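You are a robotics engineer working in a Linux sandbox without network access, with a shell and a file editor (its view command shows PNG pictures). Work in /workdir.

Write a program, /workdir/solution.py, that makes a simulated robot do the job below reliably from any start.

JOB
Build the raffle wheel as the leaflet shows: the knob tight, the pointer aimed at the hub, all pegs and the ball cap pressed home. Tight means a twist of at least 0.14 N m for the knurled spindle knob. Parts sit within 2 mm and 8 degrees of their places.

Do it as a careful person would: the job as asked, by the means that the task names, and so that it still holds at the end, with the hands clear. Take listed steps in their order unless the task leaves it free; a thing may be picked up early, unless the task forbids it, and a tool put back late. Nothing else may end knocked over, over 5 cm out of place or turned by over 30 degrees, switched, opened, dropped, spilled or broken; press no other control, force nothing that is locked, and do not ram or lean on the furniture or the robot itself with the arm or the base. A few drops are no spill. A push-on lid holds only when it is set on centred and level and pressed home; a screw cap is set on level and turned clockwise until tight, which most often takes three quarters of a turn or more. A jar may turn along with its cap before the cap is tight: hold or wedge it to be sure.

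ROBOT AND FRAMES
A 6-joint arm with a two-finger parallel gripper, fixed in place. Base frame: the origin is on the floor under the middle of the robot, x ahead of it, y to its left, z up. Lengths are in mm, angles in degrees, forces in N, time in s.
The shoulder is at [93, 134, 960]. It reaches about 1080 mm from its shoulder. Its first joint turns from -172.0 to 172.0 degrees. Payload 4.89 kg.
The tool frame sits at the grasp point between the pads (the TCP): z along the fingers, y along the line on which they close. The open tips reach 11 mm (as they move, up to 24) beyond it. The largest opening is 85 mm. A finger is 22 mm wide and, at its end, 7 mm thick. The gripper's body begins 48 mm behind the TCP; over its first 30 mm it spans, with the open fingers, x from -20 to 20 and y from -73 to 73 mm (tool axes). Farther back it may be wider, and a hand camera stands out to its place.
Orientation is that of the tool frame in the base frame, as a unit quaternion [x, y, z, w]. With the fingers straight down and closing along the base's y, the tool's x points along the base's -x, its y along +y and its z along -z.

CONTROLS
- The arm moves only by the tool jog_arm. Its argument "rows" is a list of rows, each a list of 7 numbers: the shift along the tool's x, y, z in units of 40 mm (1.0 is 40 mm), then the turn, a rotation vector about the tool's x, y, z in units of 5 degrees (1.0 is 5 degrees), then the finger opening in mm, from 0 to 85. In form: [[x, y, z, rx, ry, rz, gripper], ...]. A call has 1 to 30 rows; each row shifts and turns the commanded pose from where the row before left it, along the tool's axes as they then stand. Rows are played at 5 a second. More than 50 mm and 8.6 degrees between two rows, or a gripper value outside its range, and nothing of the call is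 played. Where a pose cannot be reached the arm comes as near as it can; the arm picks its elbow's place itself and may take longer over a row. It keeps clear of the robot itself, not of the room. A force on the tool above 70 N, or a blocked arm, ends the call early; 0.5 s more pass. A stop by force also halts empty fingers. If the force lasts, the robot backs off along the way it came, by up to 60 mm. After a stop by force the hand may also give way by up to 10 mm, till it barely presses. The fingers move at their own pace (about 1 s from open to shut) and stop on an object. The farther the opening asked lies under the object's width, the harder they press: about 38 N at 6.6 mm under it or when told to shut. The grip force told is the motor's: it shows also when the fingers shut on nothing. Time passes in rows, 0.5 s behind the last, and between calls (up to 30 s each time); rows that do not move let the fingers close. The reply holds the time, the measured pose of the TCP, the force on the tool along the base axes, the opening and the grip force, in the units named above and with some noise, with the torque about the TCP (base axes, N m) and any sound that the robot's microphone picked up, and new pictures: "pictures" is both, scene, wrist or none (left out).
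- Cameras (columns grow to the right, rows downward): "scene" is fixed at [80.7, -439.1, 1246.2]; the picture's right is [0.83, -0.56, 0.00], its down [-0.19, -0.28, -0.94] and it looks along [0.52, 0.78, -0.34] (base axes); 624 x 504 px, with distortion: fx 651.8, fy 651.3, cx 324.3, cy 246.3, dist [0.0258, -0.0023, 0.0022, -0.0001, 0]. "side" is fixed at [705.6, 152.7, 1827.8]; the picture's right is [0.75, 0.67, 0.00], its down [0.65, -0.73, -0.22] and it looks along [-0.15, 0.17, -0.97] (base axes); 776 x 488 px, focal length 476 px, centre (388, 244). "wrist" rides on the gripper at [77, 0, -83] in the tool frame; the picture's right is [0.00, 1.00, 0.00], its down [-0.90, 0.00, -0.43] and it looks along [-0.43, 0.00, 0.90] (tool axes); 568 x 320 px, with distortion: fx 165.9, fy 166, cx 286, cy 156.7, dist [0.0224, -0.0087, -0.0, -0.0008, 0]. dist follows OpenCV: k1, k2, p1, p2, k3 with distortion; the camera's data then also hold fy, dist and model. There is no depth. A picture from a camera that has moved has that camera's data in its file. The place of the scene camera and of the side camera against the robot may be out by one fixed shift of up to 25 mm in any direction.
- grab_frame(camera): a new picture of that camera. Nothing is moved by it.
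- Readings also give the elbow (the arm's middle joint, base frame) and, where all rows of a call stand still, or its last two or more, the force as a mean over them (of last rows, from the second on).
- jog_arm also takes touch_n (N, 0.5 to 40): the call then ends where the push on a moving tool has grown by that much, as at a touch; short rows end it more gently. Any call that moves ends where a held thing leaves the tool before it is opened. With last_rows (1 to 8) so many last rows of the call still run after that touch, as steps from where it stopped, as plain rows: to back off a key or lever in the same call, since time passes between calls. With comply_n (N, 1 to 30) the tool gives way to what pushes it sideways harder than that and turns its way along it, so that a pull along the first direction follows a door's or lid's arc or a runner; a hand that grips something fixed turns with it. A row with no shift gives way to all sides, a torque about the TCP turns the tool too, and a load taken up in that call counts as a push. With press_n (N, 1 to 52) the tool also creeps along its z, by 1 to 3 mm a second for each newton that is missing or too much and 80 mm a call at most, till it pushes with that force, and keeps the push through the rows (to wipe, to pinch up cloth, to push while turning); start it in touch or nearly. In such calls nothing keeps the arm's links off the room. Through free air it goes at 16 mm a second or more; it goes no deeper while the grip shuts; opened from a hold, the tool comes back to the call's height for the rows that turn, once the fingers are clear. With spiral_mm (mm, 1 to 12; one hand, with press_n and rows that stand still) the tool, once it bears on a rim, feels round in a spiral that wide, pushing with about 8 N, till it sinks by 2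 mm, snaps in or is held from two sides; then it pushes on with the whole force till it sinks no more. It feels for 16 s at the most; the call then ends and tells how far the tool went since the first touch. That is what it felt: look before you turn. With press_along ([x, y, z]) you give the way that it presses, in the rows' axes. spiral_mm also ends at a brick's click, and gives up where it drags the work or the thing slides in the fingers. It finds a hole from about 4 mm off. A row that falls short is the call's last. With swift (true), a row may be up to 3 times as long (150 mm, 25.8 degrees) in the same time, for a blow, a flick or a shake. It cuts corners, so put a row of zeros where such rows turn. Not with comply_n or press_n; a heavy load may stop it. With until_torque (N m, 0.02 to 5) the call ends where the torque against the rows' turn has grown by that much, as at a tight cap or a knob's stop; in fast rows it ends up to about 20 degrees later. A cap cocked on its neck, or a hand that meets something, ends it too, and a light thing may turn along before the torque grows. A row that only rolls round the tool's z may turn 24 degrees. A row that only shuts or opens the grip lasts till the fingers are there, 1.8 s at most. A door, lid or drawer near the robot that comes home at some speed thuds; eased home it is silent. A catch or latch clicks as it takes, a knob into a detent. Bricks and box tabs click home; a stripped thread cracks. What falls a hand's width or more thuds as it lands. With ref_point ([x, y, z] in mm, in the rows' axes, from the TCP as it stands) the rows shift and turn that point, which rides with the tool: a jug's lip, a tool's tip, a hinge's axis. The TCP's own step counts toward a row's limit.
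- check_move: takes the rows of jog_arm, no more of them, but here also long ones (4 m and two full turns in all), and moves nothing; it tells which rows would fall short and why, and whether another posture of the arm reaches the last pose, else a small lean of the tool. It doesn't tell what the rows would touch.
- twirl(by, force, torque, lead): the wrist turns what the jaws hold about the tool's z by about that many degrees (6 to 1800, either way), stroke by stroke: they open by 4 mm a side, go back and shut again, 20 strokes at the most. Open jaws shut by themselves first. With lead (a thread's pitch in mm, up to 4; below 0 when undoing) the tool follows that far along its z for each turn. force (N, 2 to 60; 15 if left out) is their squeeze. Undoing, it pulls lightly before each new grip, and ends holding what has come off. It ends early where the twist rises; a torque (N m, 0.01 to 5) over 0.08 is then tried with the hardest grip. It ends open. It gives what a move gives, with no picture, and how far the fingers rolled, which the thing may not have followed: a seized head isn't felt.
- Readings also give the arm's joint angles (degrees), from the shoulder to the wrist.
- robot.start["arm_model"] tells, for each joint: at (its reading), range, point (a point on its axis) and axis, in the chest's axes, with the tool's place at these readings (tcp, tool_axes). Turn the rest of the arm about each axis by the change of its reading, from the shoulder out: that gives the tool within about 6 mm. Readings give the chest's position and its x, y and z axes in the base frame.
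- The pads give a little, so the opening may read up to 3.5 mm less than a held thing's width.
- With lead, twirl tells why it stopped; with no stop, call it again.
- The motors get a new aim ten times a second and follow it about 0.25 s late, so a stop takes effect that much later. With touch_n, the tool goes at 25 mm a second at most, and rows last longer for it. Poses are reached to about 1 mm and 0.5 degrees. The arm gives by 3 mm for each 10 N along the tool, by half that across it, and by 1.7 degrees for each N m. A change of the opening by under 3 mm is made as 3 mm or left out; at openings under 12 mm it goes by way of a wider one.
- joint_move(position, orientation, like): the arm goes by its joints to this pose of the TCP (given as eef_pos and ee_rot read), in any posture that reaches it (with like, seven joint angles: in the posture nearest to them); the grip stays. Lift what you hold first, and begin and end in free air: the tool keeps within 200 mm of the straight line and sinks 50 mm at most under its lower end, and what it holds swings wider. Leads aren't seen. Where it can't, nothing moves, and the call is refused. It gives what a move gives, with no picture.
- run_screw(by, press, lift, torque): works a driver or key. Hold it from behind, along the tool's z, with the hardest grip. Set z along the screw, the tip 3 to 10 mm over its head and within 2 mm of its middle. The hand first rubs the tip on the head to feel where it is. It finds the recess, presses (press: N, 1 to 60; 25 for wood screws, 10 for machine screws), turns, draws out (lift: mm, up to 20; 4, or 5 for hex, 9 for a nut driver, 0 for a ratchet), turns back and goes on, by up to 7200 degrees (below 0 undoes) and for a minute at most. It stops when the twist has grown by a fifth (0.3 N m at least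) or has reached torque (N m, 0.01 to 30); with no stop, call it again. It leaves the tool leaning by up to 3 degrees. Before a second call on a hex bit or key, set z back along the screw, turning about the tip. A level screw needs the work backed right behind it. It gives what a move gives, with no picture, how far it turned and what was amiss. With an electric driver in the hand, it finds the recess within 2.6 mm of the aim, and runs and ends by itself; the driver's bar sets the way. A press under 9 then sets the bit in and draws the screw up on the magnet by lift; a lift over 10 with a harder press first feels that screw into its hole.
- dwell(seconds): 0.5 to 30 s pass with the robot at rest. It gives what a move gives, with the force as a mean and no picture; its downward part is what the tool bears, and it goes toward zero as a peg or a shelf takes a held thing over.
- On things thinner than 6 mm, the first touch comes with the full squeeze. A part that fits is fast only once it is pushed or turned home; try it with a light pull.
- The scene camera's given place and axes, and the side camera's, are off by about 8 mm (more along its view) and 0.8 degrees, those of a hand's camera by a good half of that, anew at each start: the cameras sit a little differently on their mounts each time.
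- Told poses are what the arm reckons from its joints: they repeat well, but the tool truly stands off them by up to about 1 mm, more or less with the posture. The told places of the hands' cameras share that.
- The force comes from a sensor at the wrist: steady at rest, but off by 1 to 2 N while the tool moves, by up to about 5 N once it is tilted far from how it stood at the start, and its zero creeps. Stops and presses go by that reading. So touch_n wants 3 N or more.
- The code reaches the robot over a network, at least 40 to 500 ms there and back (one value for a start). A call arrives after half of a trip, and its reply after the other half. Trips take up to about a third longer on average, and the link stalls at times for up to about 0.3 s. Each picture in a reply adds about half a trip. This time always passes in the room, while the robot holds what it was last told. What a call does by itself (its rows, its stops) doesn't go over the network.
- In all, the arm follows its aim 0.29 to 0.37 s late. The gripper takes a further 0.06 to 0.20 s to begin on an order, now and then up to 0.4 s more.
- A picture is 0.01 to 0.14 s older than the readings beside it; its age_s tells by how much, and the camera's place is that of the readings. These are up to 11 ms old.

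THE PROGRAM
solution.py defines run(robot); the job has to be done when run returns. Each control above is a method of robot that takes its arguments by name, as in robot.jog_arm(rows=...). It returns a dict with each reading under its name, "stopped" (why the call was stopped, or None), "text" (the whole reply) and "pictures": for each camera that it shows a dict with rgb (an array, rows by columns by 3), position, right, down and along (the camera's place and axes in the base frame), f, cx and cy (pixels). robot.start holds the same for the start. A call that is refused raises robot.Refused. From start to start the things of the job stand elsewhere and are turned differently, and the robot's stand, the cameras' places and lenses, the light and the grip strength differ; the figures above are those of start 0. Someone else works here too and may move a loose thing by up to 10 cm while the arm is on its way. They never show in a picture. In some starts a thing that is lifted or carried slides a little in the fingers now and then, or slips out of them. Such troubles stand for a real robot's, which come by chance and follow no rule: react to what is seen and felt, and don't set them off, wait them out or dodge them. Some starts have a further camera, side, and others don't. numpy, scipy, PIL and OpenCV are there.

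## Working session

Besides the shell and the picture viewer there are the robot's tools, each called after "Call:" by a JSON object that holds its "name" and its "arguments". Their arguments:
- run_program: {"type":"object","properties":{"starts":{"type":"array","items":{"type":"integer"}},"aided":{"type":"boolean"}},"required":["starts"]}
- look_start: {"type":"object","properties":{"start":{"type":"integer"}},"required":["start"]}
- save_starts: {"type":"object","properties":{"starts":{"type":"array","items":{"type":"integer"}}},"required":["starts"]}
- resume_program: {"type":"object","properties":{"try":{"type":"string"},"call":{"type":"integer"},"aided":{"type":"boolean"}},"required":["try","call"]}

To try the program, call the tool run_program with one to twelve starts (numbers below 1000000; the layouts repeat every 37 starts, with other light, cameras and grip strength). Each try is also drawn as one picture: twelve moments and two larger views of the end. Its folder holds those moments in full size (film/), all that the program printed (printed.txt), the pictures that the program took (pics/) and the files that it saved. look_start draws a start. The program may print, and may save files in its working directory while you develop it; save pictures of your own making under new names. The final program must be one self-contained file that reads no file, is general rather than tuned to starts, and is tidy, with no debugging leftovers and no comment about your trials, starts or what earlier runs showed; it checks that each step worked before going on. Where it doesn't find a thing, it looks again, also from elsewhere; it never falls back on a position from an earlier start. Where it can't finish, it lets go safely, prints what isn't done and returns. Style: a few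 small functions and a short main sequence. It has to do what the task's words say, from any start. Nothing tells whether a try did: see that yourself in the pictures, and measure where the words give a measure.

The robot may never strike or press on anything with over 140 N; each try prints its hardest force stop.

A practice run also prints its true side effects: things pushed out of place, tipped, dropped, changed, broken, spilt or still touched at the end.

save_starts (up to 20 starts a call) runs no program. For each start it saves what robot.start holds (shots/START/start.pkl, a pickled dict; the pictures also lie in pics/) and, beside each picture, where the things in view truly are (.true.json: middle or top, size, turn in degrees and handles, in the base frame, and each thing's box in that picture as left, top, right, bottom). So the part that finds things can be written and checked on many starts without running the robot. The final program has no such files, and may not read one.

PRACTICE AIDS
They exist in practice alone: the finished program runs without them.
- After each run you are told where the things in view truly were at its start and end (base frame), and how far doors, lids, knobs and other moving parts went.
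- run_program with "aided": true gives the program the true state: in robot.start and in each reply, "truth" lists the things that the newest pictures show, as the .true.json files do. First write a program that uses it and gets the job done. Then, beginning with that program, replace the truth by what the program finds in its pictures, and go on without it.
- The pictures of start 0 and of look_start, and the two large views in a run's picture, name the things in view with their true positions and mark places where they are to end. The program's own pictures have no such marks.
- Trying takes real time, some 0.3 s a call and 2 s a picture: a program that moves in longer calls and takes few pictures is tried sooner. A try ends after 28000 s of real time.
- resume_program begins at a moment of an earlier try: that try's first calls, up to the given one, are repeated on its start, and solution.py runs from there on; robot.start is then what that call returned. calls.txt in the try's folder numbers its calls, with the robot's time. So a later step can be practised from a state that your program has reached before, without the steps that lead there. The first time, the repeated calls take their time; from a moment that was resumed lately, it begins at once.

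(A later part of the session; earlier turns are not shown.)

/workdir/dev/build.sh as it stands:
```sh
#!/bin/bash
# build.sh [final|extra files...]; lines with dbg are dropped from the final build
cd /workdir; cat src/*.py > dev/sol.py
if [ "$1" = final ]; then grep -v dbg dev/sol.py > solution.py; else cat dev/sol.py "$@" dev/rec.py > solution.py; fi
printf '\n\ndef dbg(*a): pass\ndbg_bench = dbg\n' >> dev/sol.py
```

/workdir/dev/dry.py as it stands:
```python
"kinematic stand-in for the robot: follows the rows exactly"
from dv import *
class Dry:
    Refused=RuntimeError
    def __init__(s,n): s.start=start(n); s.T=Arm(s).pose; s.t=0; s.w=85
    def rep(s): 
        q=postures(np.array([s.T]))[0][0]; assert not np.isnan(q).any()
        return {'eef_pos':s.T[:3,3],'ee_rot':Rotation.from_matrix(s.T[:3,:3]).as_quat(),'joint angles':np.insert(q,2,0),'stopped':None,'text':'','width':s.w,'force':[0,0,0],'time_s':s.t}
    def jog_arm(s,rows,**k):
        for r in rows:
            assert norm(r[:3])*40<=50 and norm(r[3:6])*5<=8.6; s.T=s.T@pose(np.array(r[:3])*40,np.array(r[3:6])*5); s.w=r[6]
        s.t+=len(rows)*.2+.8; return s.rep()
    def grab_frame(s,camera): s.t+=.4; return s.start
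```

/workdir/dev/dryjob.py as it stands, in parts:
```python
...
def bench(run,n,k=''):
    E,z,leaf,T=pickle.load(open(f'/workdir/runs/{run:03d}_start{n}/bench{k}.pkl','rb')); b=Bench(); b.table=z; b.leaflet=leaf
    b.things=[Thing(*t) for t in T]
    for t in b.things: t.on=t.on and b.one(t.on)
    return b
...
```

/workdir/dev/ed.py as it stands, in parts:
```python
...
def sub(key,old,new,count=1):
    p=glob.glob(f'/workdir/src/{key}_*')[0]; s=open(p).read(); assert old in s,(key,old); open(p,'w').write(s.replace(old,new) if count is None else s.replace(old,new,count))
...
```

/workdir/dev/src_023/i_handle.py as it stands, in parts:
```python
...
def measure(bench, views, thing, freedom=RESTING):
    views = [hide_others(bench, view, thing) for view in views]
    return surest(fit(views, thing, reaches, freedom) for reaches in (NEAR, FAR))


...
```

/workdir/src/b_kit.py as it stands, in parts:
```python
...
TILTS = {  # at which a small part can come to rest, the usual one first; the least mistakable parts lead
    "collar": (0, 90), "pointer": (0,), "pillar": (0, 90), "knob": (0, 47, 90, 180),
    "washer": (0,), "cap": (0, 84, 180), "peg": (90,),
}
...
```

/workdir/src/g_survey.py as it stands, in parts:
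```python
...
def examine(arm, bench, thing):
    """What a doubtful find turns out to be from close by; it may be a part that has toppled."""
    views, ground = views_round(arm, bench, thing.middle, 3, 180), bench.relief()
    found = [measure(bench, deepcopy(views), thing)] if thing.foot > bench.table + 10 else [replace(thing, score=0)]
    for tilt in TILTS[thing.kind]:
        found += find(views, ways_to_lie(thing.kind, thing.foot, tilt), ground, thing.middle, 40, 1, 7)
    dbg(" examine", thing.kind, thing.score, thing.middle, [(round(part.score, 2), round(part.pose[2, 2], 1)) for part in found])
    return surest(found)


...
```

```bash
cd /workdir && cat > /tmp/e.py <<'EOF'
import sys; sys.path.insert(0,'dev')
from ed import *
sub('g', """    found = [measure(bench, deepcopy(views), thing)]
    for tilt in TILTS[thing.kind]:""", """    found = [measure(bench, deepcopy(views), thing)] if thing.foot > bench.table + 10 else [replace(thing, score=0)]
    for tilt in TILTS[thing.kind]:""")
EOF
python /tmp/e.py && grep -n "def surest" -A4 src/*.py && cat src/h_plan.py src/i_handle.py
```

```text
src/d_view.py:132:def surest(things):
src/d_view.py-133-    return max(things, key=lambda thing: thing.score, default=None)
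src/d_view.py-134-
src/d_view.py-135-
src/d_view.py-136-def fit(views, thing, reaches=NEAR, freedom=RESTING):
# ---------------------------------------------------------------- choosing a grip

SLACKS = (12, 8, 5)  # by how much the open fingers are wider than the part, as far as there is room
LEANS = (-55, -45, -30, -15, 0, 15, 30, 45, 55)
CHANCE = np.random.default_rng(0)  # so that a second attempt differs from the first


@dataclass
class Hold:
    penalty: float
    along: float  # the point on the part's axis
    room: float  # how far below that point the fingers reach
    width: float
    yaws: np.ndarray
    leans: tuple = LEANS
    inset: float = None  # of that point from the pads' edge, if not as far as from their tip


@dataclass
class Plan:
    cost: float = np.inf
    grip: np.ndarray = None  # the tool's pose in the part's frame
    width: float = 0.0
    goal: np.ndarray = None  # where the part is taken


def cheapest(plans):
    return min(plans, key=lambda plan: plan.cost, default=Plan())


def symmetry(kind):
    """The turns about its axis that leave a part as good as it was."""
    return [level(yaw=yaw) for yaw in range(0, 360, SYMMETRY.get(kind, 15))]


def holds(part):
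    """Ways to hold a part. Where there is no room beside a lying one, it is pinched end to end."""
    along, room, width, _ = GRIPS[part.kind]
    if not part.lying:
        yaws = heading(part.pose[:, 0]) + np.arange(0, 360, {"pointer": 180, "pillar": 90}.get(part.kind, 15))
        return [Hold(0, along, room, width, yaws)]
    yaws, radius = heading(part.pose[:, 2]) + np.array([0, 180]), width / 2 - 1.2
    room, length = min(room, radius), SOLIDS[part.kind][-1][:, 2].max()
    across = [Hold(100 * (1 - share), share * along, room, width, yaws) for share in (1, 0.75, 0.45)]
    endwise = Hold(80, length / 2, room, length, yaws + 90)
    askew = replace(endwise, penalty=130, yaws=np.r_[yaws + 80, yaws + 100])
    by_the_edge = [replace(hold, penalty=hold.penalty + 30, leans=(-15, -4, 4, 15), inset=4.5)
                   for hold in (across[0], endwise)]
    by_the_tips = Hold(200, along, radius, width, yaws, (-45, 45), np.sqrt(2) * radius - 3.5)
    return [*across, endwise, *by_the_edge, askew, by_the_tips]


def grasps(part, hold, lean):
    """Tool poses that hold a part in the lowest corner of the pads."""
    sin, cos = abs(np.sin(np.radians(lean))), np.cos(np.radians(lean))
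    inset = hold.inset or min(PAD, hold.room / (2 * sin + 1e-9))
    in_pad = np.array([np.sign(lean) * (PAD - inset), 0, fingertip(hold.width) - (hold.room - inset * sin) / cos])
    return np.array([hand_pose(carry(part.pose, UP * hold.along), yaw, lean) @ pose(-in_pad) for yaw in hold.yaws])


def awkwardness(relief, kind, width, tools):
    """Besides being cramped, a tool pose is awkward when it leans otherwise than suits the kind of part."""
    cost, joints = relief.cost(tools, width + min(SLACKS), 70)
    cost += 70 * np.abs(tools[:, 2, 0] + np.sin(np.radians(GRIPS[kind][3]))) + CHANCE.uniform(0, 6, len(tools))
    cost -= 120 * (kind in PINS) * tools[:, 2, 0].clip(max=0)  # a lowered camera sees the pins badly
    return cost, np.nan_to_num(joints)


def out_of_sight(relief, part, tools):
    """Whether something hides a part from the camera on the way down to each of the tool poses."""
    sights = tools[:, :3] @ np.r_[CAMERA, 1] + UP * 50 - part.middle
    return relief.depth(part.middle + sights[:, None] * np.linspace(0.05, 0.6, 25)[:, None], 0) > 0


def best_grip(arm, relief, part, goals, upright=False):
    """The easiest way to take a part to any of the goals."""
    best = Plan()
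    for hold, lean in ((hold, lean) for hold in holds(part) for lean in ([0] if upright else hold.leans)):
        if hold.penalty > best.cost:
            continue
        tools = grasps(part, hold, lean)
        costs, joints = awkwardness(relief, part.kind, hold.width, tools)
        costs += hold.penalty + 120 * out_of_sight(relief, part, tools) + 0.1 * np.abs(joints - arm.joints).max(1)
        for pick in np.argsort(costs)[:2]:
            grip = inv(part.pose) @ tools[pick]
            ends = goals @ grip
            usable = (ends[:, 2, 2] < -0.45) & (np.abs(ends[:, 2, 1]) < 0.1)
            if costs[pick] < best.cost and usable.any():
                totals, end_joints = awkwardness(relief, part.kind, hold.width, ends[usable])
                totals = 1.5 * totals + costs[pick] + 0.1 * np.abs(end_joints - joints[pick]).max(1)
                best = cheapest([best, Plan(totals.min(), grip, hold.width, goals[usable][totals.argmin()])])
    return best


def widest_opening(relief, tool, width):
    """The opening that leaves as much room outside the fingers as between them and the part."""
    free = [slack for slack in SLACKS[:-1] if relief.depth(carry(tool, hand_points(width + slack)), slack // 2) < 0]
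    return width + max(free, default=SLACKS[-1])


def homes(bench, kind):
    """What a kind is fitted to, and the poses on that in which it is home."""
    if kind != "peg":
        return bench.one("base"), pose(SEATS[kind]) @ symmetry(kind)
    wheel = bench.one("wheel")
    seats = [pose(hole - SHANK * UP) for hole in WHEEL_HOLES]
    pegs = [peg for peg in bench.all(kind) if peg.on is wheel]
    empty = [seat for seat in seats if all(apart(peg.pose, wheel.pose @ seat) > 20 for peg in pegs)]
    return wheel, np.vstack([seat @ symmetry(kind) for seat in empty])


def best_delivery(arm, relief, part, goals):
    """The easiest way straight home; only a peg is taken there from lying, and the knob is held for turning."""
    if part.kind != "peg" and not part.upright:
        return Plan()
    return best_grip(arm, relief, part, goals, part.kind == "knob")


def best_stopover(arm, bench, part, goals):
    """The easiest way to lay a part, where something lay before, so that it can be taken on from there.

    A toppled part is stood up; one that is upside down is first laid on its side.
    """
    relief, best = bench.relief(without=part), Plan()
    upside_down = part.pose[2, 2] < -0.7
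    for place, yaw in product([part.middle, *bench.vacated], range(0, 360, 45)):
        rest = at_rest(part.kind, np.r_[place[:2], bench.table], yaw, 90 if upside_down or part.kind == "peg" else 0)
        if relief.depth(np.vstack(rest.solids), 12) < 1:
            onward = 0 if upside_down else best_delivery(arm, relief, rest, goals).cost
            if onward < best.cost:
                plan = best_grip(arm, relief, part, rest.pose @ symmetry(part.kind))
                best = cheapest([best, replace(plan, cost=plan.cost + onward)])
    return best


def best_nudge(bench, part):
    """The stroke of the shut fingertips that pushes a part to where it has most room, away from the table's edge."""
    relief, points, best, least = bench.relief(without=part), np.vstack(part.solids), None, np.inf
    ground, surroundings = bench.ground(0), np.vstack([circle(1, 0) * radius for radius in (0, 15, 30, 60)])
    for course, aside, turn, lean in product(range(0, 360, 15), (0, -6, 6), range(0, 360, 90), (0, -30)):
        way, across = level(yaw=course)[:3, :2].T
        behind = part.middle + aside * across - way * (((part.middle - points) @ way).max() + PAD + 5)
        tool = hand_pose(behind, course + turn, lean) @ pose(-UP * fingertip(0))
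        tool = raised(tool, part.foot + 2.5 - carry(tool, hand_points(0))[:, 2].min())
        stroke, end = [pose(way * run) @ tool for run in (0, 15, 30, 45)], part.middle + 38 * way
        crowding = (relief.height(end + surroundings, 6) > part.foot + 3).mean()
        cost = relief.cost(stroke, 0, 50)[0].max() + 800 * crowding + 3 * abs(aside) - lean + CHANCE.uniform(0, 20)
        if cost < least and ground.height(end, 0) > 0:
            best, least = stroke, cost
    return best


# ---------------------------------------------------------------- picking up and laying down

def refresh(bench, views, thing, freedom=RESTING):
    """Measures a thing anew where it was last seen."""
    found = measure(bench, views, thing, freedom)
    dbg("  refresh", thing.kind, found.score, found.middle - thing.middle, turn_between(thing.pose, found.pose))
    if min(found.score, fit(views[-1:], found, ()).score + 0.1) < 0.4:
        raise Setback(f"the {thing.kind} is not where it was")
    bench.move(thing, found.pose @ inv(thing.pose))


def lower(arm, tool, force, stride):
    """Goes straight down to a pose, ending early at a touch; returns how far above the pose the tool is."""
    arm.glide(raised(tool, arm.pose[2, 3] - tool[2, 3] - 1.5), tool, stride=stride, touch_n=force)
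    return arm.pose[2, 3] - tool[2, 3]


def reach_for(arm, bench, part, plan):
    """Brings the open fingers round a part, measuring its place on the way; beside a flat one they touch down."""
    arm.opening, views = widest_opening(bench.relief(without=part), part.pose @ plan.grip, plan.width), []
    turn = 20 if part.lying or part.kind in SYMMETRY else FIXED
    for height, play in ((70, FIXED), (25, 0.5)):
        travel(arm, bench, raised(part.pose @ plan.grip, height), settle=0 if views else 6)
        views.append(arm.look())
        refresh(bench, views, part, (20, 20, play, FIXED, FIXED, turn))
    tool, hand = part.pose @ plan.grip, hand_points(arm.opening)
    gap = carry(tool, hand)[:, 2].min() - part.foot
    depth = gap + 4 if gap < 4 else 0
    if lower(arm, raised(tool, 5), 6, 5) > 2 or lower(arm, raised(tool, -depth), 4, 1.3) > depth + 2:
        raise Setback(f"the fingers met something on their way to the {part.kind}")
    if depth and arm.reply["stopped"]:
        dbg("  touched", carry(arm.pose, hand)[:, 2].min() - part.foot, part.foot - bench.table)
        part.pose = raised(part.pose, np.clip(carry(arm.pose, hand)[:, 2].min() - part.foot, -1.5, 1.5))
        refresh(bench, views, part, (20, 20, FIXED, FIXED, FIXED, turn))
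        if part.foot > bench.table + 10:  # closing fingers must not bear on another part
            arm.shift(UP * (fingertip(plan.width) - fingertip(arm.opening) + 1.3))


def holding(arm):
    return arm.held is not None and abs(arm.reply["width"] - arm.held_width) < 4


def check_hold(arm):
    if not holding(arm):
        raise Setback(f"the {arm.held.kind} is not in the fingers")


def take_hold(arm, bench, part, plan):
    if plan.cost == np.inf:
        raise Setback(f"there was no room to grip the {part.kind}")
    reach_for(arm, bench, part, plan)
    arm.fingers(0)
    arm.held = Thing(part.kind, pose(turn=turn_between(arm.pose, part.pose @ plan.grip) * (0, 1, 0)) @ inv(plan.grip))
    arm.held.pose[::2, 3] = (inv(arm.pose) @ part.pose)[::2, 3]  # across the pads the fingers centre and square it
    arm.taken_from, arm.held_width = part.pose, plan.width
    dbg("  grip", arm.reply["width"], arm.reply["force"], (arm.pose - part.pose @ plan.grip)[:3, 3])
    check_hold(arm)


def pick_up(arm, bench, part, plan):
    take_hold(arm, bench, part, plan)
    bench.things.remove(part)
    if part.foot < bench.table + 3:
        bench.vacated.append(part.middle)
    if not arm.shift(UP * 16, stride=5, touch_n=18):
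        let_go(arm, bench, part)
        raise Setback(f"the {part.kind} did not come along")


def let_go(arm, bench, placed=None):
    """Opens and rises; placed is the part as it now rests."""
    arm.fingers(max(widest_opening(bench.relief(), arm.pose, arm.held_width), arm.opening))
    arm.held = None
    bench.things += [placed] if placed else []
    arm.shift(UP * 8, UP * 30, stride=12)


def put_down(arm, bench, rest):
    tool = rest @ inv(arm.held.pose)
    travel(arm, bench, raised(tool, 14), settle=6)
    lower(arm, raised(tool, -1), 5, 2)
    check_hold(arm)
    bench.vacated = [place for place in bench.vacated if norm(place - rest[:3, 3]) > 50]
    let_go(arm, bench, Thing(arm.held.kind, rest))


def nudge(arm, bench, part):
    stroke = best_nudge(bench, part)
    dbg(" nudge", stroke and (stroke[0][:3, 3], stroke[-1][:3, 3], stroke[0][:3, 0]))
    if stroke:
        arm.opening = 0
        travel(arm, bench, raised(stroke[0], 25), settle=6)
        if lower(arm, stroke[0], 5, 3) < 2:
            arm.glide(stroke[-1], stride=2, touch_n=6)
        arm.shift(UP * 40, stride=10)


# ---------------------------------------------------------------- building in

def look_past_load(arm):
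    """Notes whether the part has slid in the fingers, and returns the picture with the part masked."""
    check_hold(arm)
    view = arm.look()
    from_hand = copy(view)
    from_hand.pose = inv(arm.pose) @ view.pose
    swivel, least = (FIXED, 2.2) if arm.held.kind in SAG else (3, 1.2)  # degrees, and pixels that count as a slide
    play = (1.5, FIXED, 1.5, FIXED, swivel, FIXED)
    found = surest(fit([from_hand], arm.held, reaches, play) for reaches in (NEAR, FAR))
    before, after = (from_hand.project(np.vstack(thing.solids)) for thing in (arm.held, found))
    dbg("  in hand", fit([from_hand], arm.held, ()).score, found.score, norm(after - before, axis=1).mean(), found.middle - arm.held.middle, turn_between(np.eye(4), found.pose @ inv(arm.held.pose))[1])
    fits_better = found.score > max(fit([from_hand], arm.held, ()).score + 0.1, 0.4)
    if fits_better and norm(after - before, axis=1).mean() > least:
        dbg("  SLID")
        arm.held = found
    for solid in arm.held.solids:
        view.hide(carry(arm.pose, solid))
    return view


def vantage(arm, bench, tool, point):
    """A tool pose shifted sideways to where the camera looks most steeply on a point, past hand and load."""
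    view = look_past_load(arm)
    shifts = level_grid((0, 0, 0), 200, 20).reshape(-1, 3)
    marks = carry(arm.pose @ inv(tool), point + circle(12, 0) - shifts[:, None])
    hidden = 1 - sample(view.clear, view.project(marks)).mean(1)
    aslant = norm((tool @ inv(arm.pose) @ view.pose)[:2, 3] + shifts[:, :2] - point[:2], axis=1)
    tools = [pose(shift) @ tool for shift in shifts]
    cost = bench.relief(wary=True).cost(tools, arm.reply["width"], 20, arm.held)[0]
    return tools[np.argmin(cost + 3000 * hidden + aslant + 0.3 * norm(shifts, axis=1))]


def fit_pin(view, base, kind):
    shifts = level_grid((0, 0, 0), 1.5, 1.5).reshape(-1, 3)
    return surest(fit([view], Thing(kind, pose(shift) @ base.pose), NEAR, SLIDING) for shift in shifts)


def find_pin(bench, view, kind):
    """Measures the base by its outline, and more finely by the top of the spindle or the post."""
    base = bench.one("base")
    seen = measure(bench, [deepcopy(view)], base)
    pin = surest(fit_pin(view, start, kind) for start in (base, seen))
    dbg("  pin", pin.score, (pin.pose - base.pose)[:3, 3], "base", seen.score, (seen.pose - base.pose)[:3, 3])
    if seen.score < 0.4 and pin.score < 0.53:
        raise Setback("the base is not where it was")
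    bench.move(base, (pin if pin.score > 0.35 else seen).pose @ inv(base.pose))


def line_up(arm, bench, holder, seat):
    """Measures the seat and holds the part just over it; returns the tool's pose for the part at home."""
    pin = PINS.get(arm.held.kind)
    entry = SOLIDS[pin][-1][:, 2].max() - seat[2, 3] if pin else SHANK  # how far up the part meets its seat

    def tool():
        return holder.pose @ seat @ inv(arm.held.pose)

    home = (holder.pose @ seat)[:3, 3]
    travel(arm, bench, vantage(arm, bench, raised(tool(), bench.table + 95 - home[2]), home + UP * entry), settle=6)
    view = look_past_load(arm)
    if pin:
        find_pin(bench, view, pin)
    else:
        refresh(bench, [view], holder, ROCKING)
    travel(arm, bench, raised(tool(), entry + 8), settle=6, guarded=True)
    views = [view, look_past_load(arm)]
    if not pin:
        refresh(bench, views, holder, ROCKING)
    return tool()


def slides_on(arm, tool, kind):
    """Lowers a loose part: the knob as far as its thread, a thin one only till the fingertips are nearly down."""
    end, enough = {"collar": (2, 8), "washer": (1.5, 3.5), "knob": (0, 10)}.get(kind, (-2, 2.2))
    for force in (5, 9):
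        height = end + lower(arm, raised(tool, end), force + 3 * (kind == "wheel"), 2.5)
        dbg("   slide", force, height, arm.reply["force"])
        if height < enough:
            return True
    return False


def press(arm, tool, limit, deepest):
    """Goes down step by step till the part snaps in or resists; returns how far it sank under load."""
    unloaded, heights, push = arm.reply["force"][2], [], 0
    while push < limit and arm.pose[2, 3] > tool[2, 3] + deepest and "snap" not in arm.heard and len(heights) < 25:
        if not arm.shift(-UP * np.clip((limit + 1 - push) / 4, 1.1, 2.5)):
            break
        push = arm.reply["force"][2] - unloaded
        heights += [arm.pose[2, 3]] * bool(heights or push > 2.5)
        dbg("   press", limit, arm.pose[2, 3] - tool[2, 3], push, arm.heard)
    return np.ptp(heights or [0])


def sinks_in(arm, tool, kind):
    """Tries a peg or the cap with a push that cannot slide it in the fingers; if it enters, it is pushed on."""
    force, doubt, beyond = (22, 4.5, 1) if arm.held else (48, 2.5, 3)
    unloaded = arm.reply["force"][2]
    if press(arm, tool, 8, -1) < 1.5 and arm.pose[2, 3] - tool[2, 3] > SHANK - SAG[kind] - doubt:
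        return False
    press(arm, tool, force, -SAG[kind] - beyond)
    if kind == "cap" and "snap" not in arm.heard and arm.reply["force"][2] < unloaded + 3:
        raise Setback("the cap did not meet its pin")
    return True


def press_home(arm, bench, part):
    """Presses on a part's top with the shut fingertips."""
    top = carry(part.pose, UP * SOLIDS[part.kind][-1][:, 2].max())
    choices = list(product(range(0, 360, 30), (0, 15)))
    tools = [hand_pose(top, yaw, lean) @ pose(-UP * fingertip(0)) for yaw, lean in choices]
    cost, joints = bench.relief(without=part).cost(tools, 0, 50)
    cost += [9 * lean for _, lean in choices] + 0.2 * np.nan_to_num(np.abs(joints - arm.joints).max(1))
    arm.opening, tool = 0, tools[cost.argmin()]
    travel(arm, bench, raised(tool, 10), settle=6, guarded=True)
    sinks_in(arm, tool, part.kind)
    arm.shift(UP * 40, stride=10)
    if "snap" not in arm.heard:
        raise Setback(f"the {part.kind} did not snap home")


def tighten(arm):
    """Screws the held knob down till the wrist feels it tight."""
    for _ in range(6):
        arm.reply = arm.robot.twirl(by=720, force=15, torque=0.2, lead=1.25)
        dbg("   twirl", arm.reply["stopped"])
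        if arm.reply["stopped"]:
            break
    if "torque asked" not in str(arm.reply["stopped"]):
        raise Setback("the knob did not get tight")


def likeliest_offset(expected, misses, scale):
    """Where the seat most likely is, along and across the hand, given the offsets at which the part caught."""
    offsets = level_grid(expected, 3 * scale, 0.2 * scale).reshape(-1, 3)
    odds = np.exp(-norm((offsets - expected) / (1.5, 1.1, 1) / scale, axis=1) ** 2)
    for miss in misses:
        odds *= 1 - 0.9 * np.exp(-norm((offsets - miss) / scale, axis=1) ** 2)
    return offsets[odds.argmax()]


def feel_home(arm, bench, holder, seat):
    """Takes the held part home; where it catches, it is lifted off and tried a little to the side."""
    kind, misses = arm.held.kind, []
    goes_home, scale = (sinks_in, 1) if kind in SAG else (slides_on, 0.7)
    for _ in range(10):
        tool = line_up(arm, bench, holder, seat)
        above, axes = arm.pose[2, 3] - tool[2, 3], level(yaw=heading(tool[:, 1]) - 90)[:3, :3]
        expected = arm.offsets.setdefault((kind, round(tool[2, 0] / 0.4)), np.zeros(3))
        aim = pose(axes @ likeliest_offset(expected, misses, scale)) @ tool
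        for drop in (3, 4.7, 6.5):  # each step corrects the side error that the last one left
            arm.glide(raised(aim, above - drop), stride=2)
        offset = ((arm.pose - tool) @ arm.held.pose)[:3, 3] @ axes * (1, 1, 0)
        dbg("   aimed", ((arm.pose - aim) @ arm.held.pose)[:3, 3])
        arm.heard = ""
        is_home = goes_home(arm, aim, kind)
        dbg("   try", offset[0], offset[1], is_home, ((arm.pose - aim) @ arm.held.pose)[:3, 3], arm.reply["force"])
        check_hold(arm)
        if is_home:
            expected += (offset - expected) / (2 if misses else 4)
            return
        misses.append(offset)
        arm.shift(UP * (tool[2, 3] + above - arm.pose[2, 3]), stride=6)
    raise Setback(f"the {kind} did not go home")


def confirm(arm, bench, part):
    """Looks whether a loose-fitting part sits on its pin, as the base may have been shifted at the last moment."""
    view, base = arm.look(), bench.one("base")
    seen, pin = fit([view], part), fit_pin(view, base, PINS[part.kind])
    under = pin if pin.score > 0.5 else fit([hide_others(bench, view, base)], base)
    dbg("  confirm", seen.score, pin.score, under.score, (seen.pose - under.pose @ pose(SEATS[part.kind]))[:3, 3], turn_between(part.pose, seen.pose)[2])
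    if min(seen.score, under.score) < 0.3 or apart(seen.pose, under.pose @ pose(SEATS[part.kind])) > 6:
        raise Setback(f"the {part.kind} was not seen in its place")


def build_in(arm, bench, holder, seat):
    """Fits the held part; it counts as built in only once that has been felt, heard or seen."""
    feel_home(arm, bench, holder, seat)
    part = Thing(arm.held.kind, holder.pose @ seat)
    if part.kind == "knob":
        tighten(arm)
    let_go(arm, bench, part)
    if part.kind in SAG and "snap" not in arm.heard:
        press_home(arm, bench, part)
    if part.kind not in ("knob", *SAG):
        confirm(arm, bench, part)
    part.on = holder


def fasten_in_place(arm, bench, part):
    """Finishes a knob or cap that is on its pin already, as pulling it off might lift the base."""
    base, arm.heard = bench.one("base"), ""
    if part.kind == "knob":
        take_hold(arm, bench, part, best_delivery(arm, bench.relief(without=part), part, part.pose[None]))
        tighten(arm)
        let_go(arm, bench)
    part.pose = base.pose @ pose(SEATS[part.kind])
    if part.kind == "cap":
        press_home(arm, bench, part)
    part.on = base


def make_room_for_pointer(arm, bench):
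    """Turns the wheel by its hub, if need be, till the pointer's tongue fits between two pegs."""
    base, wheel = bench.one("base"), bench.one("wheel")
    for _ in range(3):
        refresh(bench, [look_at(arm, bench, wheel.middle)], wheel, ROCKING)
        error = wrap(heading(base.pose[:, 0]) - heading(wheel.pose[:, 0]), 30)
        dbg("  wheel off by", error)
        if abs(error) < 7:
            return
        plan = best_grip(arm, bench.relief(without=wheel), wheel, wheel.pose[None] @ level(yaw=error))
        take_hold(arm, bench, wheel, plan)
        motion = about(wheel.middle, np.r_[0, 0, 0, 0, 0, error])
        arm.follow([motion @ arm.pose], touch_n=8)
        bench.move(wheel, motion)
        let_go(arm, bench)
    raise Setback("a peg stands in the pointer's way")


def advance(arm, bench, kind):
    """Builds in one part of a kind, or lays it where it can be gripped for that. Stray pegs come first."""
    if kind == "pointer":
        make_room_for_pointer(arm, bench)
    holder, seats = homes(bench, kind)
    loose = [part for part in bench.all(kind) if not part.built_in]
    for part in sorted(loose, key=lambda part: (part.on is not None, part.foot < bench.table + 10, -part.score)):
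        if kind in ("knob", "cap") and part.upright and apart(part.pose, holder.pose @ seats[0]) < 4:
            return fasten_in_place(arm, bench, part)
        plan = best_delivery(arm, bench.relief(without=part), part, holder.pose @ seats)
        dbg(kind, part.middle, part.lying, "cost", plan.cost)
        if plan.cost < np.inf:
            pick_up(arm, bench, part, plan)
            return build_in(arm, bench, holder, inv(holder.pose) @ plan.goal)
        plan = best_stopover(arm, bench, part, holder.pose @ seats)
        dbg(" stopover", plan.cost)
        if plan.cost < np.inf:
            pick_up(arm, bench, part, plan)
            return put_down(arm, bench, plan.goal)
    if not loose:
        raise Setback(f"no {kind} was found")
    nudge(arm, bench, CHANCE.choice(loose))
    raise Setback(f"there was no room to grip the {kind}")
```

```bash
cd /workdir && dev/build.sh && (timeout 280 python dev/dryjob.py '020_start177' 2>&1 | tail -5 & timeout 280 python dev/dryjob.py '020_start180' 2>&1 | tail -5; wait)
```

```text
180 t=611 cpu=44 (10)col0 (10)whe0 (10)was0 (10)kno0 (119)pegL30 (inf)S(inf)(inf)S(249)pegL-30 (inf)S(351)pegL-30 (134)pegL30 (123)pegL45 (120)pegL45 (21)peg-30 (21)peg-30 (23)peg-30 (22)peg-30 (22)peg-30 (19)peg-30 (24)peg-30 (21)peg-30 (56)pil0 (51)poi0 (45)cap-15
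177 t=650 cpu=47 (16)col0 (16)whe0 (156)was-30 (9)kno0 (123)pegL45 (139)pegL30 (inf)S(168)pegL-30 (203)pegL-30 (inf)S(291)pegL-15 (inf)S(445)pegL-45 (128)pegL30 (144)pegL30 (127)pegL45 (30)peg-30 (23)peg-30 (22)peg-30 (23)peg-30 (23)peg-30 (30)peg-30 (52)pil0 (52)poi0 (73)cap-30
```

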